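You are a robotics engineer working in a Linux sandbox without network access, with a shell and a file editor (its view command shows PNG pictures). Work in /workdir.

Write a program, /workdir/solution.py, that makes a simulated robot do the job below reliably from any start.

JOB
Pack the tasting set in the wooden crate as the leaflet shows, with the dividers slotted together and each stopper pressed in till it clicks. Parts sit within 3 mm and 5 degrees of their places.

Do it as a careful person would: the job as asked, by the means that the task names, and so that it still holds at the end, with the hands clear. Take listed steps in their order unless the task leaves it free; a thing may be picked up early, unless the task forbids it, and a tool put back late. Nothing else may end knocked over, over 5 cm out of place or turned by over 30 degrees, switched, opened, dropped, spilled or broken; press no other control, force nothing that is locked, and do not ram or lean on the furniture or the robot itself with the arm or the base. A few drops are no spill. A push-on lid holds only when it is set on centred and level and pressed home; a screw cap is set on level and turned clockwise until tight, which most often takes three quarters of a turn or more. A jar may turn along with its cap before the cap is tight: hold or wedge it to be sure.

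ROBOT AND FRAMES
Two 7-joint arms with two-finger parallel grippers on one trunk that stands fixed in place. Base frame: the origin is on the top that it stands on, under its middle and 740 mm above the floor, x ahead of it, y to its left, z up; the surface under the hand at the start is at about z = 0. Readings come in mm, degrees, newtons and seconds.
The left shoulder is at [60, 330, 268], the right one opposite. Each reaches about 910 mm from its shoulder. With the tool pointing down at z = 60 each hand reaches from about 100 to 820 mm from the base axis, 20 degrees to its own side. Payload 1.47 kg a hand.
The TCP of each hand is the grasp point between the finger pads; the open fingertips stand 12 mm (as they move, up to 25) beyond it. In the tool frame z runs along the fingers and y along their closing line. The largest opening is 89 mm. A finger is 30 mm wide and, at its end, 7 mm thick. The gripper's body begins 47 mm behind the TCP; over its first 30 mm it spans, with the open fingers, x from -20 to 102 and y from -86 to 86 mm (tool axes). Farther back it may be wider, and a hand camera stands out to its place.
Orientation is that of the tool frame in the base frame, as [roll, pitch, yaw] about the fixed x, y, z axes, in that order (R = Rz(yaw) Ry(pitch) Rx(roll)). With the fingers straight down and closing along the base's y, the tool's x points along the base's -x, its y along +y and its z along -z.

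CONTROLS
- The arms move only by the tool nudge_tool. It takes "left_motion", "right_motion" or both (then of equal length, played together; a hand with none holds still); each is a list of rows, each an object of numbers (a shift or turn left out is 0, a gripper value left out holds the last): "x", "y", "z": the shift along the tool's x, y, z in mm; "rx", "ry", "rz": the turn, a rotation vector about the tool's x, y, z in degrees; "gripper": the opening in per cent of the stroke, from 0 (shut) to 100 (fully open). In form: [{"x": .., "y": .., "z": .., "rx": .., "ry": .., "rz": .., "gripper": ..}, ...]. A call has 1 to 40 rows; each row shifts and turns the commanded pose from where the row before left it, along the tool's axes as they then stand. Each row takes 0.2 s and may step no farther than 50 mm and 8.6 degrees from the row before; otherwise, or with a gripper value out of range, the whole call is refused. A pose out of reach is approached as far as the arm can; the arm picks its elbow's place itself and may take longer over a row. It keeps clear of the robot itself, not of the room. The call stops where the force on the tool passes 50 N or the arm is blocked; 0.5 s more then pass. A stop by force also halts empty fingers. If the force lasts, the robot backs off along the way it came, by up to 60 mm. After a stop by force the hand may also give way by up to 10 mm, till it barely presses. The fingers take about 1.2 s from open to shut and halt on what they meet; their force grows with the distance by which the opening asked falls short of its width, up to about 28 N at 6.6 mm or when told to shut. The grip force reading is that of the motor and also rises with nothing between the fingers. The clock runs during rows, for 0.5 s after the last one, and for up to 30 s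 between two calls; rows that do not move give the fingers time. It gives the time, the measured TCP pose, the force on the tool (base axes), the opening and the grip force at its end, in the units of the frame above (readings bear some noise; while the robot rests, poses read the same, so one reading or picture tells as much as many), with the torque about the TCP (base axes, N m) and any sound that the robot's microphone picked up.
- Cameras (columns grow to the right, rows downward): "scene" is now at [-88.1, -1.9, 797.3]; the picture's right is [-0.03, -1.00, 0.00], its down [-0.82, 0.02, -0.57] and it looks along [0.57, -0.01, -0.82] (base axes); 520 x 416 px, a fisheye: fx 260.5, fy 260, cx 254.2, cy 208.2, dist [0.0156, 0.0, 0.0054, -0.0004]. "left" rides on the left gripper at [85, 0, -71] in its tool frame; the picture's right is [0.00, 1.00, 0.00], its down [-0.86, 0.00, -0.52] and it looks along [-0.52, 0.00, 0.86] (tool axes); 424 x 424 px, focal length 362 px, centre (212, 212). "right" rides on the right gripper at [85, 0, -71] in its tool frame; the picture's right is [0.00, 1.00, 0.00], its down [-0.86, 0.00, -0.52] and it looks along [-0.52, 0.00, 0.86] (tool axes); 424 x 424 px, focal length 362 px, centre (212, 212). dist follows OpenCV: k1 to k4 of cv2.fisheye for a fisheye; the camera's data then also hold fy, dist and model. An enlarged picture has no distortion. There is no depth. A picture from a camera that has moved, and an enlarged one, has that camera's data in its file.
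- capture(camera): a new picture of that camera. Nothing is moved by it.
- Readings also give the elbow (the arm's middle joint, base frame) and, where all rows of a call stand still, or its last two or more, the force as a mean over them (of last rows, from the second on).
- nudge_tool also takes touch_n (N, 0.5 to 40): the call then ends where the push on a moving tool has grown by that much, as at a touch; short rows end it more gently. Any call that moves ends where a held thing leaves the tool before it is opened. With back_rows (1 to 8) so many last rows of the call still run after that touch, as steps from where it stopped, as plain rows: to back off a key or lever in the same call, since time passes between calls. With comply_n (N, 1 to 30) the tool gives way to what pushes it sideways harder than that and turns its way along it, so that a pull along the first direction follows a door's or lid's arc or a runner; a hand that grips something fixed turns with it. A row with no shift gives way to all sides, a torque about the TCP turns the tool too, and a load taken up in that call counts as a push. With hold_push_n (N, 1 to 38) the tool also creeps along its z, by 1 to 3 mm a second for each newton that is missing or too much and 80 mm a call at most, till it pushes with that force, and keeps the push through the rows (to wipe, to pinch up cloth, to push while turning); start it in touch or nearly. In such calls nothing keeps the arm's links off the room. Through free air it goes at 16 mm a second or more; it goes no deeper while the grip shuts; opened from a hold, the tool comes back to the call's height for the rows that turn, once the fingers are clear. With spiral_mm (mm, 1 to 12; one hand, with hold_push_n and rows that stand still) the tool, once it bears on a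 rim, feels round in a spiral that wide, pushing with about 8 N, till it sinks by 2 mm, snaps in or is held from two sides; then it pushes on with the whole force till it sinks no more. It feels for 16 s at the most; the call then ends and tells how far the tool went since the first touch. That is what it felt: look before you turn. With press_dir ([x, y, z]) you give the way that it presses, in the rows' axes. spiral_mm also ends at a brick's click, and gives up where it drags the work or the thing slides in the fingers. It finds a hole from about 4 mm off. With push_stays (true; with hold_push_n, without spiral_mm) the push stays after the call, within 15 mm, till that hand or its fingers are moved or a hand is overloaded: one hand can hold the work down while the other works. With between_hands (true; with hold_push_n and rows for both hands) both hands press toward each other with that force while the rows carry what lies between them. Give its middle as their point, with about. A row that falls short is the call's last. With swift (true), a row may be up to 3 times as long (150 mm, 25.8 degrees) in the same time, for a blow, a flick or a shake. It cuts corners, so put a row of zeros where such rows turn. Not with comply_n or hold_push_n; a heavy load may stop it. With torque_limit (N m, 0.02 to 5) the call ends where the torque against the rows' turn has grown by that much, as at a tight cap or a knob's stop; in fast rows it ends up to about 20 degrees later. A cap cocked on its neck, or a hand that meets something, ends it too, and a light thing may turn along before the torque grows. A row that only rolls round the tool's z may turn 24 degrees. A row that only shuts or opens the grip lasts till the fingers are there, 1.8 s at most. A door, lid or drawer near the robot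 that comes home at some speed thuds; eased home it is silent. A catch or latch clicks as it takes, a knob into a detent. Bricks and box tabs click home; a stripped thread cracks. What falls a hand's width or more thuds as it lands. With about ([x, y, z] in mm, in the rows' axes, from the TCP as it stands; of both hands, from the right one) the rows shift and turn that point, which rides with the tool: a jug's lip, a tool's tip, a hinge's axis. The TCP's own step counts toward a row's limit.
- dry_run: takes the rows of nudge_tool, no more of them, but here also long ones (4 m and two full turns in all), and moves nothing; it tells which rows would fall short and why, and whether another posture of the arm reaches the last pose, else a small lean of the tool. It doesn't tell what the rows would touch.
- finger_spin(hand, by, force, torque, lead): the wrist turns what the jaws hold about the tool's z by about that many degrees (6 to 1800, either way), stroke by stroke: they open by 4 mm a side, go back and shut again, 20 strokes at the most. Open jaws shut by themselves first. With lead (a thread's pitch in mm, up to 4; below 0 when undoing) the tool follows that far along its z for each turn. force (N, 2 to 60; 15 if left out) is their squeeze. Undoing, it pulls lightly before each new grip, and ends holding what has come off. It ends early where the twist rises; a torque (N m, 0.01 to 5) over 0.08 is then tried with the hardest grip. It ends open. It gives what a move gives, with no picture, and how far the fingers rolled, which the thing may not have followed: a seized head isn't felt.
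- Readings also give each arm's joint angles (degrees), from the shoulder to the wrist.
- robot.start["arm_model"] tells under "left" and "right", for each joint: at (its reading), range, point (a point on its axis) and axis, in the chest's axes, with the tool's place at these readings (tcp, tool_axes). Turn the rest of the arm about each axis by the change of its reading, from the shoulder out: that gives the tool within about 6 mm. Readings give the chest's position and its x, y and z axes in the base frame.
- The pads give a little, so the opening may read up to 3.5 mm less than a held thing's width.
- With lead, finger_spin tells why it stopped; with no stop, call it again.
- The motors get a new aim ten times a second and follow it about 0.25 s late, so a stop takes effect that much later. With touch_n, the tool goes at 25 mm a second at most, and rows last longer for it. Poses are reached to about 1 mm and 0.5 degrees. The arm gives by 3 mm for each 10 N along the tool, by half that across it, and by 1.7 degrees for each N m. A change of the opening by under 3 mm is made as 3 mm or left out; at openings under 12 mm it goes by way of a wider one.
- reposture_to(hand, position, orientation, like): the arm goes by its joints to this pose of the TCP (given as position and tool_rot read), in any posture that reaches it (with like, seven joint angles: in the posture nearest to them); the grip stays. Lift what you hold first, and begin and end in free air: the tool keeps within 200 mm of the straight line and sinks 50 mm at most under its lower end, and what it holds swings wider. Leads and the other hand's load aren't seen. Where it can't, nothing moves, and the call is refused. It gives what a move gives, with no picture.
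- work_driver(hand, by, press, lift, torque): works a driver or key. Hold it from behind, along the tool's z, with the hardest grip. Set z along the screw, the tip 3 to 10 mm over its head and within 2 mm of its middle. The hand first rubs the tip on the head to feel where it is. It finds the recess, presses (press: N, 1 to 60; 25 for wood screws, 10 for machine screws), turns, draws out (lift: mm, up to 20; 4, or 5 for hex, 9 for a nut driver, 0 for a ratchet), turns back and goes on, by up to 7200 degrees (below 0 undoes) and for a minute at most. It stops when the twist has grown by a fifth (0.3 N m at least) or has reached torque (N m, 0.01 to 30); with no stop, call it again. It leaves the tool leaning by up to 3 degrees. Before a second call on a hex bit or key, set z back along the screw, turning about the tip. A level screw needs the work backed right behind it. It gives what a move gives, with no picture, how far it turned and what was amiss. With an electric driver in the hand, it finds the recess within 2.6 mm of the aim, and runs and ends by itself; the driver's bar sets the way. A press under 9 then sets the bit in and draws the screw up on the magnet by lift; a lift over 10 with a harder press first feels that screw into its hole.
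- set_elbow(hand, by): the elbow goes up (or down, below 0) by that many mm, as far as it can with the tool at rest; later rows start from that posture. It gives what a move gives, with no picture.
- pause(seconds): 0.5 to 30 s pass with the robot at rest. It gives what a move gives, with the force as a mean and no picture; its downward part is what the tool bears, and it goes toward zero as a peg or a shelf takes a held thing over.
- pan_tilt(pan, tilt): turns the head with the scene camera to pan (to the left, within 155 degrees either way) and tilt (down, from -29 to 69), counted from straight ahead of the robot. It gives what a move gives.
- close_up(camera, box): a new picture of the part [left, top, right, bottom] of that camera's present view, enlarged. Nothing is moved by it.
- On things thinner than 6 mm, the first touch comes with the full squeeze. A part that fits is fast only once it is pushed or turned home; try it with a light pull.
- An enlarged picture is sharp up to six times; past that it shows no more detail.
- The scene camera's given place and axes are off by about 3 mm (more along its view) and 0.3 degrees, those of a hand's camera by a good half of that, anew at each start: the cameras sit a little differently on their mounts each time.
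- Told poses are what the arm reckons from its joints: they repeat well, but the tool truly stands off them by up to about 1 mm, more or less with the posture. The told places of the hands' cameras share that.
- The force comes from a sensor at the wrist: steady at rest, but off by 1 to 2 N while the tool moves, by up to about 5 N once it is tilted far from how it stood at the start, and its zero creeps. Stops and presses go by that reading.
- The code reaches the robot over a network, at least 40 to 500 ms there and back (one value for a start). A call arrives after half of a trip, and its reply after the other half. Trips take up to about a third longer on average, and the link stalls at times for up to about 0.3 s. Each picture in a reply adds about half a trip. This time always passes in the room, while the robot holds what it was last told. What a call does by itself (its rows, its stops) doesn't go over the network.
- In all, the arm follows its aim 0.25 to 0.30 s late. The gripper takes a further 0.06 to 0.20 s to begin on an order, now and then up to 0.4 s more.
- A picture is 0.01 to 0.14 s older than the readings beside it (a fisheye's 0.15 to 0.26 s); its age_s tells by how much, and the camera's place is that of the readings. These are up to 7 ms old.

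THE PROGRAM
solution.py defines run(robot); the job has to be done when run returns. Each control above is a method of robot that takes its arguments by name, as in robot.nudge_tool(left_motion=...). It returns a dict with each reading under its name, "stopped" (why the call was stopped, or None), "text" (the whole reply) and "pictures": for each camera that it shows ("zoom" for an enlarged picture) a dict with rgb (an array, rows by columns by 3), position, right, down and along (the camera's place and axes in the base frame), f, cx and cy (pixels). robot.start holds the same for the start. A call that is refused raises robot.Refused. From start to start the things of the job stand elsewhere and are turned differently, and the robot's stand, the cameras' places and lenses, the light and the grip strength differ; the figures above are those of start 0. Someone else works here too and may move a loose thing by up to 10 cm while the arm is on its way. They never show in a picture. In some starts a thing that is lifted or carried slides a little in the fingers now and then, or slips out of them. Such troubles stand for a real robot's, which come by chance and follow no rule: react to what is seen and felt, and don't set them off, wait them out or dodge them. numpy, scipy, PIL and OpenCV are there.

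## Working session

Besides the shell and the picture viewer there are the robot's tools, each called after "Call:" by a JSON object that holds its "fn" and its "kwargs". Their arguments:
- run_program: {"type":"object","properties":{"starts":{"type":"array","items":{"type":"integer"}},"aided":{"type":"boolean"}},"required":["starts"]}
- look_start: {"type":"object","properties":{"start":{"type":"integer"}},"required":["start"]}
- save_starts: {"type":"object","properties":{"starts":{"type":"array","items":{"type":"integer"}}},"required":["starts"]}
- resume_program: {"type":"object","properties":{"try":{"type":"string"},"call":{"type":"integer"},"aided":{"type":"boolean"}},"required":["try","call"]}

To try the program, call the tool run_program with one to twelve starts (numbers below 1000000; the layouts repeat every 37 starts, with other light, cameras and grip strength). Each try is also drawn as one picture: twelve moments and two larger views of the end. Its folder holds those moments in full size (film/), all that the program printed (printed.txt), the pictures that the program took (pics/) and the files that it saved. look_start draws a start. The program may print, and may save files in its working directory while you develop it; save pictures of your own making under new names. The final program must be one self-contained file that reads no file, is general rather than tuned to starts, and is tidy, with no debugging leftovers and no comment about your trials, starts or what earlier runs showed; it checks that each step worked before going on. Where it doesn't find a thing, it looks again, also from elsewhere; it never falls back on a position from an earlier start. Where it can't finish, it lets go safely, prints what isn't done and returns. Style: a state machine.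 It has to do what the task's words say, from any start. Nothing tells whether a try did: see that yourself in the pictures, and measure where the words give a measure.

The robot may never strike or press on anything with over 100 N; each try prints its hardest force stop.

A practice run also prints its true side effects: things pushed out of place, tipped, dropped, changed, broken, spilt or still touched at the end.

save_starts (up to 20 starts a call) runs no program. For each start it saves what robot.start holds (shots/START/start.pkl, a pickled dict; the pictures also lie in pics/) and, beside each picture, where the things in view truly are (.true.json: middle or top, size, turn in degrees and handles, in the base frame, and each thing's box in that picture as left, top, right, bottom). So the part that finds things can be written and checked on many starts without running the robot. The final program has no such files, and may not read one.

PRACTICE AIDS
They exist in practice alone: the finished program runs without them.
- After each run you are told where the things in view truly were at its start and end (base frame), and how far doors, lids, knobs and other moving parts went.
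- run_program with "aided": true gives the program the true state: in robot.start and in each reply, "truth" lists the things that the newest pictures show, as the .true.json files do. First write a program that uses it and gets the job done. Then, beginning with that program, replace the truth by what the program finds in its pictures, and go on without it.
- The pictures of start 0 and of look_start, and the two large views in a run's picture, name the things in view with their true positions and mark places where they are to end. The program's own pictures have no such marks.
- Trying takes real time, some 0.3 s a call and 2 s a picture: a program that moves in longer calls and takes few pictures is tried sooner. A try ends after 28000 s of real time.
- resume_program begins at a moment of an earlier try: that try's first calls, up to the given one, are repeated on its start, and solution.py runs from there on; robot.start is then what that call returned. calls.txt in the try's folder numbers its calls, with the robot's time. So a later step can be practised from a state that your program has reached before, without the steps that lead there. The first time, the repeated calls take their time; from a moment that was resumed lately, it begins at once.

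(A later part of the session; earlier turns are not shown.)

```bash
cd /workdir && cat src/h_plan.py src/i_arm.py
```

```text
# ---------------------------------------------------------------- planning

BACK_OFF = 70.0         # a thing is looked at, and left, from this far
TRAVEL_HEIGHT = 190.0   # of the tool, with a load that clears all things
LEAN_COST = 12.0        # for each square radian
FLIP_COST = 14.0        # for a posture with the wrist flipped
SLACK = 10.0            # a plan is looked for only if it may save this much
READY = {hand: np.radians([25, -25, 0, 120, 0, 85, 0]) for hand in SIDE}

# Where the pads may hold a solid: the height over its foot, the place on the pad (across, and back from the tip), a cost.
GRIPS = {GLASS: [(55, 0, 7, 0), (44, 0, 10, 0.5), (30, 0, 10, 1)],
         BOTTLE: [(84, 0, 8, 0), (44, 0, 11, 1.5), (30, 0, 11, 1.5), (16, 0, 11, 3)],
         STOPPER: [(18.5, x, 4, abs(x) / 3) for x in (0, 4, -4, 8, -8)] + [(16.5, x, 2.5, 7) for x in (12, -12)]}


@dataclass
class Grasp:
    thing: object       # as it lies in the tool frame
    width: float
    cost: float = 0.0
    lever: float = 0.0  # from the thing's middle to the pads

    @property
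    def opening(self):
        """The gap with which the fingers come and go."""
        return 22.0 if isinstance(self.thing, Divider) else 2 * self.thing.shape.radius + 8

    def tool_poses(self, target, reference):
        """Places and turns of the tool with which the held thing is where the target is."""
        if isinstance(self.thing, Divider):
            own = self.thing.pose.R
        else:
            side = unit(Y - self.thing.axis[1] * self.thing.axis)
            own = np.column_stack([np.cross(side, self.thing.axis), side, self.thing.axis])
        R = target.frames(reference) @ own.T
        return target.p - R @ self.thing.p, R


def solid_grasps(shape):
    """The ways to hold a solid across its axis, at every angle to the fingers, that its shape allows."""
    grasps, heights = [], np.linspace(-shape.half, shape.half, 96)
    for height, across, depth, cost in GRIPS[shape]:
        height -= shape.half
        tip = tip_reach(2 * shape.radius_at(height))
        for angle in np.radians(np.arange(-135, 136, 15)):
            axis = np.array([math.sin(angle), 0, -math.cos(angle)])
            solid = Solid(shape, "", np.array([across, 0, tip - depth]) - height * axis, axis)
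            x, _, z = solid.along(heights).T
            width = 2 * shape.radius_at(heights[(np.abs(x) < 15) & (z < tip) & (z > tip - 43)]).max()
            hand = hand_balls(width)
            if (solid.distance(hand[:, :3]) - 1.3 * hand[:, 3]).min() > -0.6 and width < 2 * shape.radius_at(height) + 4:
                grasps.append(Grasp(solid, width, cost + 0.12 * abs(height * axis[0]), abs(height)))
    return grasps


def divider_grasp(length):
    """At its middle, with the fingertips 21 mm below its top."""
    return Grasp(Divider(length, Pose((tip_reach(DIVIDER_THICKNESS) + DIVIDER_HEIGHT - 21) * Z, FINGERS_DOWN)), DIVIDER_THICKNESS)


@dataclass
class Station:
    """A tool pose at which a thing is taken or left, with the way out of it."""
    target: object
    pose: Pose
    way: np.ndarray
    q: np.ndarray       # the arm's posture, backed off
    cost: float

    @property
    def above(self):
        return self.pose.shifted(BACK_OFF * self.way)


@dataclass
class Plan:
    hand: str
    grasp: Grasp
    pick: Station
    put: Station

    @property
    def cost(self):
        return self.grasp.cost + self.pick.cost + self.put.cost


def carried(balls_, p, R):
    """Where the balls of the tool frame are, for a batch of tool poses."""
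    return balls_[:, :3] @ R.swapaxes(-1, -2) + p[..., None, :], balls_[:, 3]


class Planner:
    def __init__(self, world, arms):
        self.world, self.arms = world, arms
        self.grasps = {shape: solid_grasps(shape) for shape in GRIPS}
        self.failed = {hand: [] for hand in SIDE}       # tool poses at which something went wrong

    def arm_room(self, hand, q):
        """The room of an arm in these postures; the robot gives the other arm's shoulder a wide berth."""
        arm, gripper = arm_balls(hand, q), carried(hand_balls(STROKE)[::3], *forward(hand, q)[:2])
        x, y, _ = shoulder(hand)
        apart = [(post_distance(x, -y, 120, 620, centres) - radii).min(-1) for centres, radii in (arm, gripper)]
        return np.minimum.reduce([self.world.clearance(*arm), *apart])

    def arm_cost(self, hand, q, short):
        """What postures cost; endless where they fall short, lie at a limit or touch something."""
        margin = np.degrees(joint_margin(q))
        room = self.arm_room(hand, q)
        stretch = (rad(25) - q[..., 3]).clip(0) + (rad(15) - np.abs(q[..., 5])).clip(0)
        cost = 0.3 * (20 - margin).clip(0) + 0.3 * (AMPLE - room) + 20 * stretch + 0.7 * np.abs(q - self.arms.joints(hand)).max(-1)
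        return np.where((short < 1) & (margin > 5) & (room > 0), cost, np.inf)

    def station(self, hand, targets, grasp, without, least=1.5, slanted=False, flipped=None):
        """The best station for any of the targets, with at least that much room.

        Its way is upright, or may be slanted with the tool. Unless told otherwise, the wrist stays as it is.
        """
        poses = [grasp.tool_poses(target, self.world.crate.R[:, 1]) for target in targets]
        p, R = (np.concatenate(part) for part in zip(*poses))
        index = np.repeat(np.arange(len(targets)), len(poses[0][0]))
        opened = hand_balls(grasp.opening)
        keep = R[:, 2, 2] < 0.04
        p, R, index = p[keep], R[keep], index[keep]
        room = self.world.clearance(*carried(np.vstack([opened, finger_balls(grasp.width)]), p, R), without)
        if not (room > least).any():
            return None
        p, R, index, room = (part[room > least] for part in (p, R, index, room))
        q, short = posture(hand, p, R, is_flipped(self.arms.joints(hand)) if flipped is None else flipped)
        lean = np.arccos(-R[:, 2, 2].clip(-1, 1))
        cost = self.arm_cost(hand, q, short) + LEAN_COST * lean ** 2
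        cost += 3 * (np.linalg.norm(R - self.arms.tool(hand).R, axis=(1, 2)) > 0.2)
        for pose in self.failed[hand]:
            cost += 20 * (np.linalg.norm(p - pose.p, axis=1) < 25) * (np.linalg.norm(R - pose.R, axis=(1, 2)) < 0.5)
        order = np.argsort(cost + 1.2 * (8 - room).clip(0))[:min(10, np.isfinite(cost).sum())]
        options = [(i, Z, 0.0) for i in order] + [(i, -R[i, :, 2], 2.0) for i in order if slanted and 0.2 < lean[i] < 1.1]
        if not options:
            return None
        order, way, extra = (np.array(part) for part in zip(*options))
        p, R, room = p[order], R[order], room[order]
        load = balls(grasp.thing.skin()[::3])
        for back in (8, 18, 32, 50, BACK_OFF):
            own = grasp.thing.distance(opened[:, :3] + back * way[:, None] @ R) - opened[:, 3]
            room = np.minimum.reduce([room, self.world.clearance(*carried(opened, p + back * way, R), without), 4 * own.min(1) - 3])
            if back > 30:
                room = np.minimum(room, 4 + self.world.room(*carried(load, p + back * way, R), without).min(1))
        q, short = follow(hand, q[order], p + BACK_OFF * way, R, 2)
        extra = extra + 20 * (follow(hand, q, p + (TRAVEL_HEIGHT - p[:, 2:]).clip(0) * Z, R, 3)[1] > 1)
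        cost = np.where((room > least) & (short < 1), cost[order] + extra + 1.2 * (8 - room).clip(0), np.inf)
        i = cost.argmin()
        return Station(targets[index[order[i]]], Pose(p[i], R[i]), way[i], q[i], cost[i]) if cost[i] < 70 else None

    def press_station(self, hand, top):
        """A station at which the shut fingertips are at this point."""
        spot = Solid(STOPPER, "", top - STOPPER.half * Z, Z)
        tips = Solid(STOPPER, "", (tip_reach(0) + STOPPER.half) * Z, -Z)
        grasp = Grasp(tips, 0.0)
        return self.station(hand, [spot], grasp, spot, -20.0) or self.station(hand, [spot], grasp, spot, -20.0, flipped=False)

    def plan(self, hand, flipped, thing, goals, limit):
        """The best way, below a cost limit, to bring a thing to one of the goals, which all have the same tilt."""
        if isinstance(thing, Divider):
            options = [(0.0, divider_grasp(thing.length))]
        else:
            options = [(grasp.cost + LEAN_COST * sum((math.acos(-grasp.thing.axis[2]) - end.tilt) ** 2 for end in (thing, goals[0])),
                        replace(grasp, thing=replace(grasp.thing, colour=thing.colour)))
                       for grasp in self.grasps[thing.shape] if grasp.lever * math.sin(thing.tilt) < 33]
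        best = None
        for bound, grasp in sorted(options, key=lambda option: option[0]):
            if bound + SLACK > limit:
                break
            pick = self.station(hand, [thing], grasp, thing, slanted=True, flipped=flipped)
            put = pick and grasp.cost + pick.cost < limit and self.station(hand, goals, grasp, thing, flipped=flipped)
            if put and Plan(hand, grasp, pick, put).cost < limit:
                best = Plan(hand, grasp, pick, put)
                limit = best.cost
        return best

    def best_plan(self, hands, thing, stages):
        """The best plan for any of the stages: sets of goals, each with the cost of what is then left to do."""
        ways = [(8.0 * i, hand, False) for i, hand in enumerate(hands)]
        ways += [(extra + FLIP_COST, hand, True) for extra, hand, _ in ways if dist(thing.p[:2], shoulder(hand)[:2]) < 300]
        best, least = None, 100.0
        for later, goals in stages:
            for extra, hand, flipped in ways:
                plan = self.plan(hand, flipped, thing, goals, least - later - extra)
                if plan:
                    best, least = plan, plan.cost + later + extra
        return best

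    def resting_goals(self, solid, shun=None):
        """Stages on the table: standing, and lying or a little above that."""
        spots = self.world.spots(solid, 5, shun) if isinstance(solid, Solid) else []
        if not spots:
            return []
        height, rise = solid.shape.stances[1]
        axes = math.cos(rise) * heading(np.radians(np.arange(90, 271, 45))) + math.sin(rise) * Z
        return ([(20, [replace(solid, p=spot + (solid.shape.half + 1) * Z, axis=Z) for spot in spots])]
                + [(42 + drop, [replace(solid, p=spot + (height + drop) * Z, axis=axis) for spot in spots[:3] for axis in axes])
                   for drop in ((1, 6, 11) if solid.shape is STOPPER else (1,))])

    def refuge(self, hand, grasp, pick):
        """A station at which to get rid of a held thing: on a free spot, or else where it was taken."""
        for _, goals in self.resting_goals(grasp.thing.moved(pick.pose)):
            station = self.station(hand, goals, grasp, None, 0.0)
            if station:
                return station
        return pick

    def viewpoint(self, hand, point, tried, taken):
        """A tool pose from which the hand's camera sees a point closely, from a side that is still missing."""
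        yaws = np.radians(np.arange(0, 360, 20))
        R = np.concatenate([tool_down(yaws, rad(dip) - CAMERA_DIP) for dip in (50, 66)])
        sight = R @ [-math.cos(CAMERA_DIP), 0, math.sin(CAMERA_DIP)]
        p = point - 290 * sight - R @ CAMERA_AT
        q, short = posture(hand, p, R)
        line_of_sight = point - np.arange(50, 200, 12)[:, None] * sight[:, None]
        hidden = np.minimum(self.world.room(line_of_sight, 0.0), self.world.wood_distance(line_of_sight)).min(1)
        cost = self.arm_cost(hand, q, short) + np.repeat([0, 2], len(yaws)) + (12 - hidden).clip(0)
        cost[self.world.clearance(*carried(hand_balls(STROKE), p, R)) < 12] = np.inf
        for pose in tried:
            apart = np.abs(wrap(np.tile(yaws, 2) - pose.yaw - math.pi))
            cost += np.where(apart < rad(30), np.inf, 12 * (rad(110) - apart).clip(0) * any(pose is other for other in taken))
        i = cost.argmin()
        return Pose(p[i], R[i]) if cost[i] < np.inf else None

    def route(self, hand, goal, q_goal, load, floor):
        """Poses that lead to the goal: up, across as low as there is room above the floor, and down."""
        start, q_start = self.arms.tool(hand), self.arms.joints(hand)
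        if is_flipped(q_start) != is_flipped(q_goal):
            return None
        for knots in ([q_start, q_goal], [q_start, READY[hand], q_goal])[:1 if is_flipped(q_goal) else 2]:
            q = np.vstack([q_start] + [np.linspace(a, b, 2 + int(np.abs(a - b).max() / rad(4)))[1:] for a, b in zip(knots, knots[1:])])
            p, R = forward(hand, q)[:2]
            part = np.linspace(0, 1, len(q))[:, None]
            p += (1 - part) * (start.p - p[0]) + part * (goal.p - p[-1])
            R[0], R[-1], p[:, 2] = start.R, goal.R, np.linspace(start.p[2], goal.p[2], len(q))
            centres, radii = carried(load, p, R)
            ends = self.world.clearance(centres[[0, -1]], radii).min()
            lowest = (p[:, 2] - (centres[..., 2] - radii).min(1)).max() + floor
            for least, level in product((12, min(ends, 12) - 2), lowest + np.array([0, 20, 45, 75, 110, 150, 200, 260])):
                across = np.column_stack([p[:, :2], p[:, 2].clip(level)])
                legs = [np.linspace(start.p, across[0], 5)[:-1], across, np.linspace(across[-1], goal.p, 5)[1:]]
                path, at = np.vstack(legs), np.r_[[0] * 4, 0:len(q), [-1] * 4]
                room = self.world.clearance(*carried(load, path, R[at]))
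                if room.min() > min(ends, 8) - 2 and room[4:-4].min() > (min(ends, 12) - 2 if level < p[[0, -1], 2].max() else least):
                    postures, short = follow(hand, q[at], path, R[at], 3)
                    if short.max() < 3 and self.arm_room(hand, postures).min() > 0:
                        return [start, *map(Pose, across, R), goal]
        return None


# ---------------------------------------------------------------- arms and cameras

class Trouble(Exception):
    """A step didn't go as planned."""


GIVE = 1.2      # N for each mm that the tool is sent into something firm


def as_step(change):
    return dict(zip(("x", "y", "z", "rx", "ry", "rz"), map(float, [*change.p, *np.degrees(rotvec(change.R))])))


def snapped(start, pose):
    """The arm goes by whole steps of 1 mm and half a degree: the nearest to a pose that they lead to."""
    def whole(change, step):
        return np.where(np.abs(change) > 0.65 * step, np.round(change / step) * step, 0.0)
    return Pose(start.p + whole(pose.p - start.p, 1.0), turn(whole(rotvec(pose.R @ start.R.T), rad(0.5))) @ start.R)


def steps_along(start, poses, mm, degrees=8.0):
    """Rows that lead through the poses, with a rest at each sharp corner."""
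    rows, direction = [], None
    for pose in poses:
        shift = pose.p - start.p
        if dist(shift) > 5:
            if direction is not None and unit(shift) @ direction < 0.7:
                rows += [{}, {}]
            direction = unit(shift)
        count = math.ceil(max(dist(shift) / mm, start.angle_to(pose) / rad(degrees)) - 1e-6)
        way = [start.towards(pose, part) for part in np.linspace(0, 1, count + 1)]
        rows += [as_step(a.inverse() @ b) for a, b in zip(way, way[1:])]
        start = pose
    return rows


class Arms:
    def __init__(self, robot):
        self.robot, self.readings = robot, robot.start

    def tool(self, hand):
        return Pose(np.array(self.readings[f"{hand}_position"], float),
                    Rotation.from_euler("xyz", self.readings[f"{hand}_tool_rot"], degrees=True).as_matrix())

    def joints(self, hand):
        return np.radians(self.readings[f"{hand}_joint angles"])

    def gap(self, hand):
        return self.readings[f"{hand}_finger_gap"]

    def force(self, hand):
        return np.array(self.readings[f"{hand}_wrist_force"], float)

    def play(self, hand, rows, touch=None):
        """Run rows; tells whether a touch ended them."""
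        for first in range(0, len(rows), 40):
            self.readings = self.robot.nudge_tool(**{f"{hand}_motion": rows[first:first + 40]}, **({"touch_n": touch} if touch else {}))
            stop = self.readings["stopped"]
            if stop and touch and "as much as was asked" in stop:
                return True
            if stop:
                raise Trouble(stop)
        return False

    def hindrance(self, hand, poses):
        """What would keep the arm from going through the poses, if anything."""
        picks = np.unique(np.r_[0, 1, np.linspace(0, len(poses) - 1, 36).astype(int), len(poses) - 2].clip(0, len(poses) - 1))
        rows = steps_along(self.tool(hand), [poses[i] for i in picks], 4000, 170)
        rows = [row for row in rows if row]
        text = self.robot.dry_run(**{f"{hand}_motion": rows})["text"] if rows else ""
        return "" if "every row is in reach" in text else text

    def move(self, hand, poses, mm=45.0, touch=None, gap=None):
        start = self.tool(hand)
        rows = steps_along(start, [*poses[:-1], snapped(start, poses[-1])], mm) + [{}]
        if gap is not None:
            rows[0] = dict(rows[0], gripper=100 * gap / STROKE)
        return self.play(hand, rows, touch)

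    def reach(self, hand, pose, touch=None):
        """Make up what the tool is short of a pose, and come to rest."""
        for _ in range(2):
            tool = self.tool(hand)
            if not steps_along(tool, [snapped(tool, pose)], 25.0):
                return False
            if self.move(hand, [pose], 25.0, touch):
                return True
        if dist(self.tool(hand).p, pose.p) > 3:
            raise Trouble("the arm falls short")
        return False

    def shift(self, hand, shifts):
        """Shift the tool's aim, which lies beyond the tool while that bears on something."""
        R = self.tool(hand).R
        self.play(hand, [as_step(Pose(shift @ R, np.eye(3))) for shift in shifts] + [{}])

    def grip(self, hand, gap):
        self.play(hand, [{"gripper": 100 * gap / STROKE}, {}, {}])

    def rest(self):
        self.readings = self.robot.pause(seconds=0.5)

    def raise_elbow(self, hand, q):
        """Bring the elbow back up, if it has sagged from where it is in that posture."""
        sag = forward(hand, q)[2][3, 2] - self.readings[f"{hand}_elbow"][2]
        if sag > 15:
            self.readings = self.robot.set_elbow(hand=hand, by=float(sag))

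    def reposture(self, hand, q):
        """Go to a posture by the joints; tells whether the robot found a way."""
        p, R = forward(hand, q)[:2]
        try:
            self.readings = self.robot.reposture_to(hand=hand, position=p.tolist(), like=np.degrees(q).tolist(),
                                                    orientation=Rotation.from_matrix(R).as_euler("xyz", degrees=True).tolist())
        except self.robot.Refused:
            return False
        return is_flipped(self.joints(hand)) == is_flipped(q)


@dataclass
class Shot:
    """A picture, and how the arms stood."""
    camera: str
    picture: dict
    joints: dict
    tools: dict
    gaps: dict


class Eyes:
    def __init__(self, robot, arms):
        self.robot, self.arms = robot, arms
        self.plain = dict(robot.start["pictures"])       # each camera's last picture that was not enlarged
        self.casts = {camera: np.zeros(2) for camera in self.plain}
        self.mounts = {hand: arms.tool(hand).inverse() @ View(self.plain[hand]).pose for hand in SIDE}
        self.head = None
        self.correction = None                           # of the scene camera's pose, as the head now stands

    def turn_head(self, pan, tilt):
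        if self.head != (pan, tilt):
            self.head, self.correction = (pan, tilt), None
            self.arms.readings = self.robot.pan_tilt(pan=pan, tilt=tilt)
            self.arms.rest()
            self.shoot("scene")

    def shoot(self, camera, at=None, half=0.0):
        """Take a picture; with a point, an enlarged one that reaches about that far around it."""
        if at is None:
            picture = self.plain[camera] = self.robot.capture(camera=camera)["pictures"][camera]
        else:
            plain = View(self.plain[camera])
            if camera in SIDE:
                plain.pose = self.arms.tool(camera) @ self.mounts[camera]
            size = np.array(plain.free.shape[::-1], float)
            reach = min(half * plain.f / dist(at, plain.pose.p), size.min() / 2)
            centre = plain.project(at).clip(reach, size - reach)
            picture = self.robot.close_up(camera=camera, box=[*map(float, centre - reach), *map(float, centre + reach)])["pictures"]["zoom"]
        return Shot(camera, picture, *({hand: read(hand) for hand in SIDE} for read in (self.arms.joints, self.arms.tool, self.arms.gap)))

    def develop(self, shot):
        view = View(shot.picture, self.casts[shot.camera])
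        if shot.camera in SIDE:
            view.pose = shot.tools[shot.camera] @ self.mounts[shot.camera]
        elif self.correction:
            view.pose = self.correction @ view.pose
        hide_robot(view, shot.joints, shot.tools, shot.gaps, shot.camera)
        return view

    def look(self, camera, at=None, half=0.0):
        return self.develop(self.shoot(camera, at, half))

    def calibrate(self, shots):
        """Learn a camera's colour cast and, for a hand with open fingers, its true place; gives the views."""
        camera = shots[0].camera
        self.casts[camera] = np.median([colour_cast(shot.picture["rgb"]) for shot in shots], axis=0)
        if camera in SIDE:
            views = [View(shot.picture, self.casts[camera]) for shot in shots]
            for view in views:
                view.pose = self.mounts[camera]
            self.mounts[camera] = self.mounts[camera].shifted(calibrate_mount(views)[0])
        return [self.develop(shot) for shot in shots]
```

```bash
cd /workdir && sed -n 1,345p src/j_job.py
```

```text
# ---------------------------------------------------------------- the job

def camera_pose(x, y, z, yaw, dip):
    """The tool pose with the hand's camera at this place, looking that way (in degrees)."""
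    R = tool_down(rad(yaw), rad(dip) - CAMERA_DIP)
    return Pose(np.array([x, y, z]) - R @ CAMERA_AT, R)


PARKED = {"left": Pose(np.array([-130.0, 750, 330]), tool_down(rad(30))),
          "right": Pose(np.array([150.0, -760, 350]), tool_down(rad(-150)))}
HEAD_POSES = [(-3, 62), (-15, 55), (12, 68)]
TOURS = [[camera_pose(*row) for row in rows] for rows in (
    [(220, -600, 430, 90, 65), (620, -330, 430, 180, 68), (540, -20, 430, 180, 72), (330, 130, 430, 180, 68),
     (330, -130, 430, 180, 68), (400, -420, 430, 180, 72)],
    [(480, -560, 430, 120, 66), (330, -330, 430, -10, 64), (330, -20, 430, -20, 62), (260, 230, 430, -90, 62),
     (200, -120, 430, -110, 64)])]
SWING_HEIGHT = 290.0    # the arm changes its posture no lower than this
CRATE_FIT = 0.25        # the score of a crate that is really there
CENTRED = 2.0           # a solid farther than this from its place is set in again
SEARCH = 1.6 * np.array([0 * X, 0 * X, X, -X, Y, -Y])    # how the aim is varied when a thing doesn't go in
MOST_TROUBLES, MOST_TRIES, MOST_STATES = 20, 12, 900


class Job:
    """The state machine. Each state is a method that gives the next one."""

    def __init__(self, robot):
        self.robot, self.world, self.arms = robot, World(), Arms(robot)
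        self.eyes, self.planner = Eyes(robot, self.arms), Planner(self.world, self.arms)
        self.hand = None        # the one at work; the other is parked
        self.plan = None
        self.place = None       # where in the crate the plan leads, if it does
        self.grasp = None       # how a thing is held, if one is
        self.exit = None        # the pose to back off to, while the fingers are among things
        self.views = []         # of the whole table, from the last survey
        self.tries = Counter()
        self.troubles = 0
        self.reviewed = False

    def run(self):
        state = self.begin
        for _ in range(MOST_STATES):
            try:
                state = state()
            except (Trouble, self.robot.Refused) as trouble:
                print(f"Trouble in state {state.__name__}: {trouble}")
                self.troubles += 1
                state = self.recover if self.troubles < MOST_TROUBLES else None
            if state is None:
                break
        self.finish()

    # ------------------------------------------------------------ moving

    def try_travel(self, pose, q=None, gap=None, floor=None):
        """Go to a pose, over all that is on the table; tells whether there was a way."""
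        hand, arms = self.hand, self.arms
        load = hand_balls(max(arms.gap(hand), gap or 0))
        if self.grasp:
            load = np.vstack([load, balls(self.grasp.thing.skin()[::2], 1.0)])
        if q is None:
            q = posture(hand, pose.p, pose.R)[0]
        if is_flipped(q) != is_flipped(arms.joints(hand)) and not self.flip_wrist(q, gap):
            return False
        for attempt in range(2):
            path = self.planner.route(hand, pose, q, load, floor or self.world.skyline()) or self.planner.route(hand, pose, q, load, RIM + 8)
            hindrance = arms.hindrance(hand, path) if path else "no route"
            if not hindrance:
                arms.move(hand, path, 35.0 if self.grasp else 45.0, gap=gap)
                arms.raise_elbow(hand, q)
                arms.reach(hand, pose)
                arms.rest()
                return True
            if attempt or is_flipped(q) or "no clear posture" in hindrance:
                return False
            high = arms.tool(hand).at_height(max(arms.tool(hand).p[2], SWING_HEIGHT))
            if not arms.hindrance(hand, [high]):
                arms.move(hand, [high])
                arms.reposture(hand, posture(hand, high.p, high.R)[0])

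    def flip_wrist(self, q, gap):
        """Flip the wrist, or flip it back, as that posture has it: high up, and well away from the shoulder."""
        hand = self.hand
        flipped = q if is_flipped(q) else self.arms.joints(hand)
        p, R = forward(hand, flipped)[:2]
        outward = unit((p - shoulder(hand)) * [1, 1, 0])
        for reach, rise in ((300, 0), (360, 50), (250, 0), (300, 100)):
            high = Pose(shoulder(hand) + reach * outward, R).at_height(SWING_HEIGHT + rise)
            (first, short), (second, also_short) = posture(hand, high.p, R), follow(hand, flipped, high.p, R)
            if max(short, also_short) < 1 and is_flipped(second) and not is_flipped(first):
                first, second = (first, second) if is_flipped(q) else (second, first)
                if self.try_travel(high, first, gap) and self.arms.reposture(hand, second):
                    return True
        return False

    def travel(self, pose, q=None, gap=None, floor=None):
        if not self.try_travel(pose, q, gap, floor):
            raise Trouble("no way leads there")

    def park(self, floor=None):
        q = posture(self.hand, PARKED[self.hand].p, PARKED[self.hand].R)[0]
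        self.travel(PARKED[self.hand], q, STROKE, floor)
        if np.abs(self.arms.joints(self.hand) - q).max() > rad(20):
            self.arms.reposture(self.hand, q)

    def use(self, hand):
        if self.hand not in (None, hand):
            self.park()
        self.hand = hand

    def approach(self, station, gap=None):
        """Go to a station's backed-off pose; tells whether the arm got there and can go on in."""
        if (self.try_travel(station.above, station.q, gap)
                and not self.arms.hindrance(self.hand, [station.pose, station.pose.shifted(-8 * Z)])):
            return True
        self.planner.failed[self.hand].append(station.pose)
        return False

    def is_at(self, pose):
        tool = self.arms.tool(self.hand)
        return dist(tool.p, pose.p) < 14 and tool.angle_to(pose) < rad(18)

    def go_in(self, station, pose, touch=5.0):
        """Go from a station's backed-off pose to a pose on its way; tells whether something was felt before."""
        hand, arms = self.hand, self.arms
        arms.reach(hand, station.above)
        self.exit = station.above
        return arms.move(hand, [pose], 10.0, touch) or arms.reach(hand, pose, touch)

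    def sink_to(self, z, touch):
        """Go straight down till something is felt, and ease off; gives how far above the height z that was."""
        hand, arms = self.hand, self.arms
        unloaded = arms.force(hand)[2]
        if arms.move(hand, [arms.tool(hand).at_height(z - 7)], 2.0, touch):
            arms.rest()
        height, push = arms.tool(hand).p[2] - z, arms.force(hand)[2] - unloaded
        if push > 2:
            arms.shift(hand, [(push - 1) / GIVE * Z])
        return height

    def lower(self, station, sink, touch=4.0):
        """Go down till something is felt, about sink below a station; gives how far above that it was."""
        z = station.pose.p[2] - sink
        if self.go_in(station, station.pose.shifted(7 * Z), touch):
            return self.arms.tool(self.hand).p[2] - z
        return self.sink_to(z, touch)

    def back_off(self):
        if self.exit is not None:
            self.arms.move(self.hand, [self.exit], 18.0)
            self.arms.reach(self.hand, self.exit)
            self.arms.rest()
            self.exit = None

    def let_go(self):
        grasp, self.grasp = self.grasp, None
        self.arms.grip(self.hand, grasp.opening - 2)
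        self.back_off()

    # ------------------------------------------------------------ looking

    def shots_from(self, poses):
        shots = [self.eyes.shoot(self.hand) for pose in poses if self.try_travel(pose, gap=STROKE)]
        if not shots:
            raise Trouble("the camera can't be brought there")
        return shots

    def views_around(self, point, half, count):
        """Close views of a point from different sides, one after the other."""
        tried, taken = [], []
        while len(taken) < count and (pose := self.planner.viewpoint(self.hand, point, tried, taken)):
            tried.append(pose)
            if self.try_travel(pose, gap=STROKE):
                taken.append(pose)
                yield self.eyes.look(self.hand, point, half)

    def close_views(self, solid):
        return list(self.views_around(solid.p, 4 * solid.shape.half, 3))

    def identify(self, views, sure, region=TABLE):
        """Find the solids that are still to be packed, beyond those that are sure."""
        world = self.world
        for view in views:
            view.hide(world.leaflet.out([x * X + up * LEAFLET_UP for x in (-200, 200) for up in (15, LEAFLET_LENGTH)]))
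        finder = Finder(views, world.ground, region)
        for solid in world.contents() + sure:
            finder.explain(solid)
        world.loose = list(sure)
        for colour in (*reversed(COLOURS), "brown"):
            while shapes := [shape for shape, tint in world.unseen() if tint == colour]:
                solid = finder.next(shapes, colour)
                if solid is None:
                    break
                finder.explain(solid)
                world.loose.append(solid)

    def check_free(self, view, point, but=None):
        """Make sure that no unknown glass or bottle stands near a point."""
        finder = Finder([view], self.world.ground, (point[:2] - 90, point[:2] + 90))
        for solid in self.world.loose + self.world.contents() + [but] * (but is not None):
            finder.explain(solid, 6.0)
        for colour in COLOURS:
            stranger = finder.next([GLASS, BOTTLE], colour)
            if stranger and stranger.fit > GOOD_FIT and showing(view, stranger)[0] > 0.6:
                raise Trouble(f"a {stranger} has been put near by")

    def find_again(self, thing):
        """Fit a thing anew, from the hand that is about to take it."""
        view = self.eyes.look(self.hand)
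        if isinstance(thing, Divider):
            (near, value), (far, far_value) = (fit_divider([one], thing) for one in (view, self.eyes.look("scene", thing.p, 170)))
            if max(value, far_value) < DIVIDER_FIT:
                raise Trouble(f"the {thing} isn't seen where it was")
            along = np.median(near.pose.into([thing.p, near.p, far.p])[:, 0])
            return replace(near, pose=near.pose.shifted(along * near.pose.R[:, 0])) if value > DIVIDER_FIT else thing
        views = [self.eyes.look(self.hand, thing.p, 40)] if thing.shape is STOPPER else [view]
        seen, value = track(views, thing, self.world.ground)
        if value < SEEN_FIT:
            seen, value = track([self.eyes.look("scene", thing.p, 110)], thing, self.world.ground)
            if value < SEEN_FIT or dist(seen.p, thing.p) > 3:
                self.planner.failed[self.hand].append(self.plan.pick.pose)
                raise Trouble(f"the {thing} isn't seen where it was")
            seen = thing
        self.check_free(view, thing.p, seen)
        return seen

    def sight_grasp(self, view):
        """See whether the held solid has slid down between the pads or turned there; one view hardly tells its distance."""
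        tool, thing = self.arms.tool(self.hand), self.grasp.thing
        if abs(self.arms.gap(self.hand) - self.grasp.width) > 5:
            raise Trouble(f"the {thing} is no longer held as it was")
        if isinstance(thing, Solid):
            solid, (x, y, z) = thing.moved(tool), tool.R.T
            views = [self.eyes.look(self.hand, solid.p, 28)] if solid.shape is STOPPER else [view]
            pads = tool.out((tip_reach(self.grasp.width) - 8) * Z)
            best, top = solid, fit_solid(views, solid, 0.6 * tool.R.T, rad(1) * y)[1]
            for shift, swing, lead in ((5 * unit(y[2] * y - Z), [], 0.1), ([2 * x, 2 * z], rad(10) * y, 0.15)):
                seen, value = fit_solid(views, solid, shift, swing, (4.0, 2.0, 0.7), pivot=pads)
                if value > max(top + lead, SEEN_FIT) and dist(seen.along(-seen.shape.half), solid.along(-solid.shape.half)) > 3:
                    best, top = seen, value
            self.grasp = replace(self.grasp, thing=best.moved(tool.inverse()))

    def crate_views(self, views):
        """The views, without what lies over the crate."""
        things = self.world.contents() + ([self.grasp.thing.moved(self.arms.tool(self.hand))] if self.grasp else [])
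        views = [copy(view) for view in views]
        for view in views:
            view.free = view.free.copy()
            for thing in things:
                skin = thing.skin()
                view.hide(skin[skin[:, 2] > RIM - 5])
        return views

    def sight_crate(self, view):
        """Fit the crate anew; tells whether it was still about where it had been."""
        world, edges = self.world, grid_edges(self.world.seated)
        near, scene = self.crate_views([view, self.eyes.look("scene", world.crate.p, 250)])
        clearest = scene if scene.sees(world.crate.out(edges[:, :3])).mean() > 0.15 else near
        crate, value = fit_crate([clearest], world.crate, edges=edges)
        if value < CRATE_FIT or dist(crate.p, world.crate.p) > 4:
            crate, value = find_crate([clearest])
            if value < CRATE_FIT:
                raise Trouble("the crate can't be seen")
        if dist(crate.p, world.crate.p) < 6 and clearest is scene and near.sees(crate.out(edges[:, :3])).mean() > 0.2:
            trust = 0.25 if self.grasp and isinstance(self.grasp.thing, Divider) else 1.0      # it hides much
            crate = crate.towards(fit_crate([near], crate, (3, 1.5, 0.8), edges)[0], trust)
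        moved, world.crate = dist(crate.p, world.crate.p), crate
        return moved < 6

    def sight_packed(self, views, place):
        """The solid in a place of the crate, in the crate's frame, if it shows. A stopper tells where its bottle is."""
        world = self.world
        solid = world.packed.get(place, place).moved(world.crate)
        shown = stopper_on(solid, place in world.pressed) if place in world.corked else solid
        seen, value = fit_solid(views, shown, 3 * np.eye(3)[:2], [], (0.8, 0.7), RIM, samples=250)
        if value > SEEN_FIT and dist(world.crate.into(seen.p)[:2], place.p[:2]) < 9:
            return replace(solid, p=solid.p + seen.p - shown.p).moved(world.crate.inverse())
        return None

    def measure(self, view, place):
        if self.grasp:
            view.hide(self.grasp.thing.moved(self.arms.tool(self.hand)).skin())
        self.world.packed[place] = self.sight_packed([view], place) or self.world.packed[place]

    def inspect(self, place):
        """Measure a solid in the crate from the hand that stands over it."""
        view, self.reviewed = self.eyes.look(self.hand), False
        self.sight_crate(view)
        self.measure(view, place)

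    def is_centred(self, place):
        return dist(self.world.packed[place].p, place.p) < CENTRED or self.tries["centre", place] > 3

    # ------------------------------------------------------------ states: taking stock

    def begin(self):
        for hand in SIDE:
            self.hand = hand
            self.park(275.0)
        self.hand = None
        return self.survey

    def survey(self):
        """Find the crate and what stands around it with the scene camera."""
        world, eyes = self.world, self.eyes
        self.use(None)
        for pan, tilt in HEAD_POSES:
            eyes.turn_head(pan, tilt)
            scene = eyes.calibrate([eyes.shoot("scene", np.array([320.0, y, 0]), 350) for y in (230, -240)])
            (world.crate, crate_fit), (world.mat, mat_fit) = find_crate(scene), find_mat(scene)
            if crate_fit > CRATE_FIT and mat_fit > 0.1:
                break
        else:
            raise Trouble("the crate can't be found")
        world.leaflet = find_leaflet(scene, world.mat)[0]
        self.use("right")
        views = eyes.calibrate(self.shots_from(TOURS[0]))
        world.mat = fit_mat(views, world.mat)[0]
        world.crate = fit_crate(self.crate_views(views), world.crate, (5, 2.5, 0.8), grid_edges(world.seated))[0]
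        if eyes.correction is None:
            eyes.correction = register(scene, world.crate, world.mat)
            for view in scene:
                view.pose = eyes.correction @ view.pose
        self.views = views + scene
        world.leaflet, world.stand = find_leaflet(self.views, world.mat)[0], find_stand(self.views, world.mat)[0]
        cloth = find_cloth(self.views)
        world.cloth = cKDTree(cloth) if len(cloth) else None
        return self.take_stock

    def take_stock(self):
        """Find the bottles, stoppers and glasses; look closer at doubtful ones, and from elsewhere for missing ones."""
        world, views, inspected = self.world, self.views, []
        for place in world.places_for(Solid(STOPPER, "brown", Z, Z)):      # a stopper may have slipped into a bottle
            stopper, value = fit_solid(views, stopper_on(world.packed[place].moved(world.crate)), np.eye(3)[:2], [])
            if value > GOOD_FIT and self.tries["press", place] < 2:
                world.corked.add(place)
        known = [solid for solid in world.loose if solid.fit > GOOD_FIT]
        fits = [track(views, solid, world.ground) for solid in known]
        sure = [seen for solid, (seen, value) in zip(known, fits) if value > GOOD_FIT and dist(seen.p, solid.p) < 2]
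        self.identify(views, sure)
        for place in BOTTLE_PLACES + GLASS_PLACES:      # and another thing into its cell
            if place not in world.packed and (place.shape, place.colour) in world.unseen() and not world.free_seats():
                seen = self.sight_packed(views, place)
```

```bash
cd /workdir && sed -n 346,700p src/j_job.py
```

```text
                if seen and all(dist(solid.p, world.crate.out(seen.p)) > 20 for solid in world.loose):
                    world.packed[place] = seen
        if world.unseen():
            views += [self.eyes.develop(shot) for shot in self.shots_from(TOURS[1])]
            self.identify(views, sure)
        for _ in range(2):
            doubtful = [solid for solid in world.loose if solid not in sure and (solid.shape is STOPPER or solid.fit < GOOD_FIT)
                        and all(dist(solid.p, other.p) > 20 for other in inspected)]
            if doubtful:
                for solid in sorted(doubtful, key=lambda solid: solid.p[1]):
                    views += self.close_views(solid)
                inspected += doubtful
                self.identify(views, [solid for solid in world.loose if solid not in doubtful])
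        for solid in list(world.loose):
            for place in world.places_for(solid):
                if solid.tilt < rad(10) and dist(world.crate.into(solid.p), place.p) < 10:
                    world.loose.remove(solid)
                    world.packed[place] = replace(place, p=np.append(world.crate.into(solid.p)[:2], place.p[2]))
        self.reviewed = False
        return self.find_rack if world.free_seats() else self.choose

    def find_rack(self):
        world = self.world
        self.use("left")
        lengths = [seat.length for seat in world.free_seats()]
        x, y, _ = world.mat.out([-265, 0, 0])
        views = [self.eyes.look("scene", np.array([x, y, 30]), 220)]
        views += self.eyes.calibrate(self.shots_from([camera_pose(x, y - 125, 275, 90, 62), camera_pose(x - 110, y, 300, 10, 66)]))
        world.racked = find_dividers(views, world.mat, lengths)
        if world.racked:
            world.rack = Pose(world.mat.out([-265, 0, MAT_TOP]), world.mat.R)
        if len(world.racked) < len(lengths) and self.place in world.free_seats():
            return self.tamp_divider      # it may have slipped into its seat
        return self.choose

    # ------------------------------------------------------------ states: choosing

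    def goal(self, place, thing):
        """Where the held thing is brought for a place, and how far it then still goes down."""
        crate = self.world.crate
        if isinstance(thing, Divider):
            return replace(place, pose=crate @ place.pose.shifted(48 * Z)), 48.0
        sink = 10.0 if thing.shape is STOPPER else 1.0
        bottle = place if self.tries["seat", place] % 3 == 1 else self.world.packed.get(place)
        goal = (stopper_on(bottle) if thing.shape is STOPPER else place).moved(crate)
        return replace(goal, p=goal.p + sink * Z), sink

    def choose(self):
        """Plan the leaflet's next step."""
        world = self.world
        if seats := world.free_seats():
            options = [(divider, seat) for divider in world.racked for seat in seats if divider.length == seat.length == seats[0].length]
            options.sort(key=lambda option: [dist(p, shoulder("left")) for p in (option[0].p, world.crate.out(option[1].p))])
            return self.plan_for(options, ["left", "right"])
        for place in world.packed:
            if place in world.corked - world.pressed and self.tries["press", place] < MOST_TRIES:
                self.place = place
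                return self.press_stopper
            if not self.is_centred(place):
                self.place = place
                return self.centre
        for shape in (BOTTLE, STOPPER, GLASS):
            options = [(solid, places[0]) for solid in world.loose if solid.shape is shape for places in [world.places_for(solid)]
                       if places and self.tries["take", places[0], shape] < MOST_TRIES]
            if options:
                options.sort(key=lambda option: (option[0].tilt > rad(10), dist(option[0].p, world.crate.p)))
                return self.plan_for(options, ["right", "left"])
        return None if self.reviewed else self.review

    def plan_for(self, options, hands):
        """Take the first of these things that can be brought to its place, or nearer to it; else clear the way to one."""
        for thing, place in options:
            stages = [(0, [self.goal(place, thing)[0]])]
            plan = self.planner.best_plan(hands, thing, stages + self.planner.resting_goals(thing))
            if plan:
                self.plan, self.place = plan, place if plan.put.target is stages[0][1][0] else None
                self.tries["take", place, getattr(thing, "shape", None)] += 1
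                return self.take
        for thing, _ in options:
            for other in sorted(self.world.loose, key=lambda other: dist(other.p, thing.p))[1:4]:
                plan = dist(other.p, thing.p) < 170 and self.planner.best_plan(hands, other, self.planner.resting_goals(other, thing))
                if plan and self.tries["clear", thing] < 3:
                    self.plan, self.place = plan, None
                    self.tries["clear", thing] += 1
                    return self.take
        for thing, place in options:
            self.tries["take", place, getattr(thing, "shape", None)] += 3
        raise Trouble("nothing of this step can be reached")

    # ------------------------------------------------------------ states: moving a thing

    def take(self):
        plan, arms, world = self.plan, self.arms, self.world
        self.use(plan.hand)
        if not self.approach(plan.pick, plan.grasp.opening):
            return self.choose
        things = world.racked if isinstance(plan.pick.target, Divider) else world.loose
        index = things.index(plan.pick.target)
        things[index] = thing = self.find_again(plan.pick.target)
        pick = plan.pick = self.planner.station(self.hand, [thing], plan.grasp, thing, 0.0, slanted=True)
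        if pick is None:
            return self.choose
        if not self.is_at(pick.above):
            return self.take
        del things[index]
        self.seize()
        self.back_off()
        self.sight_grasp(self.eyes.look(self.hand))
        return self.carry

    def seize(self):
        """Go in and shut the fingers."""
        plan, arms, pick, thing = self.plan, self.arms, self.plan.pick, self.plan.pick.target
        if self.go_in(pick, pick.pose):
            arms.shift(self.hand, [6 * pick.way])
            if dist(arms.tool(self.hand).p, pick.pose.p) > 4:
                self.planner.failed[self.hand].append(pick.pose)
                raise Trouble(f"the fingers met something on their way to the {thing}")
        arms.grip(self.hand, 0)
        if abs(arms.gap(self.hand) - plan.grasp.width + 0.7) > 2.5:
            arms.grip(self.hand, plan.grasp.opening)
            self.planner.failed[self.hand].append(pick.pose)
            raise Trouble(f"the fingers didn't get hold of the {thing}")
        aside = (arms.tool(self.hand).into(thing.p) - plan.grasp.thing.p) * [1, 0, 1]
        self.grasp = replace(plan.grasp, thing=plan.grasp.thing.moved(Pose(aside, np.eye(3))), width=arms.gap(self.hand))

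    def put_station(self):
        goal = self.goal(self.place, self.grasp.thing)[0] if self.place else self.plan.put.target
        station = self.planner.station(self.hand, [goal], self.grasp, None, 0.0)
        if station is None:
            raise Trouble(f"the {self.grasp.thing} can't be put there as it is held")
        aside = about_z(station.pose.yaw) @ SEARCH[self.tries["seat", self.place] % len(SEARCH)]
        return replace(station, pose=station.pose.shifted(aside))

    def carry(self):
        """Bring the held thing over its goal, and make sure of both."""
        thing = self.grasp.thing
        put = self.put_station()
        if not self.approach(put):
            return self.carry
        view = self.eyes.look(self.hand)
        self.sight_grasp(view)
        if self.place is None:
            self.check_free(view, put.target.p, self.grasp.thing.moved(self.arms.tool(self.hand)))
        elif not self.sight_crate(view):
            return self.carry
        elif self.place in self.world.packed:
            self.measure(view, self.place)
        self.plan.put = self.put_station()
        if not self.is_at(self.plan.put.above):
            return self.carry
        if self.place is None:
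            return self.set_down
        return self.seat_divider if isinstance(thing, Divider) else self.seat_stopper if thing.shape is STOPPER else self.seat_solid

    def seat(self, tolerance, touch, eases=0):
        """Lower the held thing into its place and let go. Where it catches, press a little and give way to the side."""
        hand, arms, put = self.hand, self.arms, self.plan.put
        sink, unloaded = self.goal(self.place, self.grasp.thing)[1], arms.force(hand)
        height = self.lower(put, sink, touch)
        for _ in range(eases):
            if height > tolerance:
                arms.shift(hand, [-4 * Z])
                arms.shift(hand, [((arms.force(hand) - unloaded) / [2.5, 2.5, GIVE]).clip([-2, -2, 0], [2, 2, 4])])
                height = self.sink_to(put.pose.p[2] - sink, touch)
        if height < tolerance:
            self.let_go()
            return True
        self.back_off()
        if height > DIVIDER_HEIGHT + 10:
            raise Trouble(f"something is in the way of the {self.grasp.thing}")
        self.tries["seat", self.place] += 1
        if self.tries["seat", self.place] % len(SEARCH) == 0:
            raise Trouble(f"the {self.grasp.thing} doesn't go in")
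        return False

    def seat_divider(self):
        return self.tamp_divider if self.seat(12, 5.0, 4) else self.carry

    def seat_solid(self):
        if not self.seat(12, 3.0):
            return self.carry
        self.world.packed[self.place] = self.place
        self.tries["seat", self.place] = 0
        self.inspect(self.place)
        return self.choose

    def seat_stopper(self):
        if not self.seat(6, 3.0):
            return self.carry
        self.world.corked.add(self.place)
        return self.choose

    def set_down(self):
        """Leave the held thing on the table, to take it anew."""
        world, put = self.world, self.plan.put
        thing = put.target
        if isinstance(thing, Divider):
            self.lower(put, 0.0)
            self.let_go()
            return self.survey
        drop = thing.lowest - world.ground(thing.p[None])[0]
        if self.lower(put, drop) > drop + 6:
            self.back_off()
            raise Trouble(f"the {thing} lands on something")
        self.let_go()
        thing = replace(thing, p=thing.p - drop * Z)
        if thing.tilt < rad(10):
            world.loose.append(thing)
            return self.choose
        count = len(world.loose)
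        self.identify(self.close_views(thing), world.loose, (thing.p[:2] - 100, thing.p[:2] + 100))
        if len(world.loose) == count:
            raise Trouble(f"the {thing} has rolled away")
        return self.choose

    def centre(self):
        """Lift a solid that stands off the middle of its cell just clear of the floor, and shift it."""
        world, arms, place = self.world, self.arms, self.place
        self.tries["centre", place] += 1
        plan = self.plan = self.planner.best_plan(["right", "left"], world.packed[place].moved(world.crate), [(0, [place.moved(world.crate)])])
        if plan is None:
            return self.choose
        self.use(plan.hand)
        if not self.approach(plan.pick, plan.grasp.opening):
            return self.choose
        self.inspect(place)
        solid = world.packed[place].moved(world.crate)
        plan.pick = self.planner.station(self.hand, [solid], plan.grasp, solid, 0.0)
        if self.is_centred(place) or plan.pick is None or not self.is_at(plan.pick.above):
            return self.choose
        self.seize()
        tool = arms.tool(self.hand)
        goal = tool.shifted(world.crate.out(place.p) - tool.out(self.grasp.thing.p)).at_height(tool.p[2])
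        arms.move(self.hand, [tool.shifted(4 * Z)], 4.0)
        arms.reach(self.hand, goal.shifted(4 * Z), 4.0)
        self.sink_to(goal.p[2], 3.0)
        self.exit = goal.shifted(BACK_OFF * Z)
        self.let_go()
        self.inspect(place)
        return self.choose

    # ------------------------------------------------------------ states: pressing

    def feel_top(self, top, touch):
        """Come down on a point with shut fingers; gives how far above it they were stopped."""
        station = self.planner.press_station(self.hand, top)
        if station is None:
            raise Trouble("the fingers can't be brought there")
        if not self.is_at(station.above):
            self.travel(station.above, station.q)
        self.arms.grip(self.hand, 0)
        return self.lower(station, 0.0, touch)

    def tamp_divider(self):
        """Press a divider home, and feel that its top is level with the rim."""
        top = self.world.crate.out(self.place.pose.out(DIVIDER_HEIGHT * Z))
        height = self.feel_top(top, 9.0)
        self.back_off()
        if abs(height) > 2.5:
            raise Trouble(f"the {self.place} isn't in its seat")
        self.world.seated.append(self.place)
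        return self.choose

    def press_stopper(self):
        """Press in small steps till it clicks, while keeping the fingers from dragging the bottle."""
        world, arms = self.world, self.arms
        self.tries["press", self.place] += 1
        self.use(self.hand or "right")
        stopper = stopper_on(world.packed[self.place].moved(world.crate))
        station = self.planner.press_station(self.hand, stopper.along(STOPPER.half))
        self.travel(station.above, station.q, 40.0)
        self.inspect(self.place)
        stopper, unloaded = stopper_on(world.packed[self.place].moved(world.crate)), arms.force(self.hand)
        if self.feel_top(stopper.along(STOPPER.half), 3.0) < -4:
            world.corked.remove(self.place)
            raise Trouble("the stopper isn't on its bottle")
        shifts, clicked = [], False
        while not clicked and (push := arms.force(self.hand) - unloaded)[2] < 36 and len(shifts) < 16:
            shifts.append((push / 3).clip(-1, 1) * [1, 1, 0] - 2.5 * Z)
            arms.shift(self.hand, shifts[-1:])
            clicked = "snap" in arms.readings["text"] or "click" in arms.readings["text"]
        arms.shift(self.hand, [-shift for shift in reversed(shifts)])
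        self.back_off()
        if clicked:
            world.pressed.add(self.place)
        self.arms.grip(self.hand, 40.0)
        self.inspect(self.place)
        return self.choose

    # ------------------------------------------------------------ states: ending and recovering

    def review(self):
        """Look the crate over from several sides."""
        world = self.world
        self.use("right")
        views = []
        for view in self.views_around(world.crate.p + CRATE_HEIGHT * Z, 160, 3):
            self.sight_crate(view)
            view.pose = world.crate.inverse() @ view.pose
            views.append(view)
        for view in views:
            view.pose = world.crate @ view.pose
        for place in list(world.packed):
            seen = self.sight_packed(views, place)
            if seen is None and place not in world.corked:
                del world.packed[place]
            elif seen and dist(seen.p, place.p) > CENTRED + 1:
                world.packed[place] = seen
        self.reviewed = True
        self.tries["review"] += 1
        return self.survey if world.unseen() and self.tries["review"] < 3 else self.choose

    def recover(self):
        """Get the fingers out, put down what they still hold, and look at everything anew."""
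        arms = self.arms
        arms.rest()
        if self.grasp and arms.gap(self.hand) < 0.5 * self.grasp.width:
            self.grasp = None
        self.back_off()
        if self.grasp is None:
            return self.survey
        self.place = None
        self.plan.put = self.planner.refuge(self.hand, self.grasp, self.plan.pick)
        self.travel(self.plan.put.above, self.plan.put.q)
        return self.set_down

    def finish(self):
        world = self.world
        try:
            if self.grasp:
                self.travel(self.plan.pick.above, self.plan.pick.q)
                self.lower(self.plan.pick, 0.0)
                self.let_go()
            self.back_off()
            self.use(None)
        except (Trouble, self.robot.Refused) as trouble:
            print(f"The hand could not be cleared: {trouble}")
        undone = ([f"{seat} not seated" for seat in DIVIDER_SEATS if seat not in world.seated]
                  + [f"{place} not packed" for place in BOTTLE_PLACES + GLASS_PLACES if place not in world.packed]
                  + [f"{place} not centred" for place, solid in world.packed.items() if dist(solid.p, place.p) > 3]
                  + [f"stopper of the {place} not clicked in" for place in BOTTLE_PLACES if place not in world.pressed])
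        print("Not done: " + ", ".join(undone) if undone else "The tasting set is packed.")


def run(robot):
    Job(robot).run()
```

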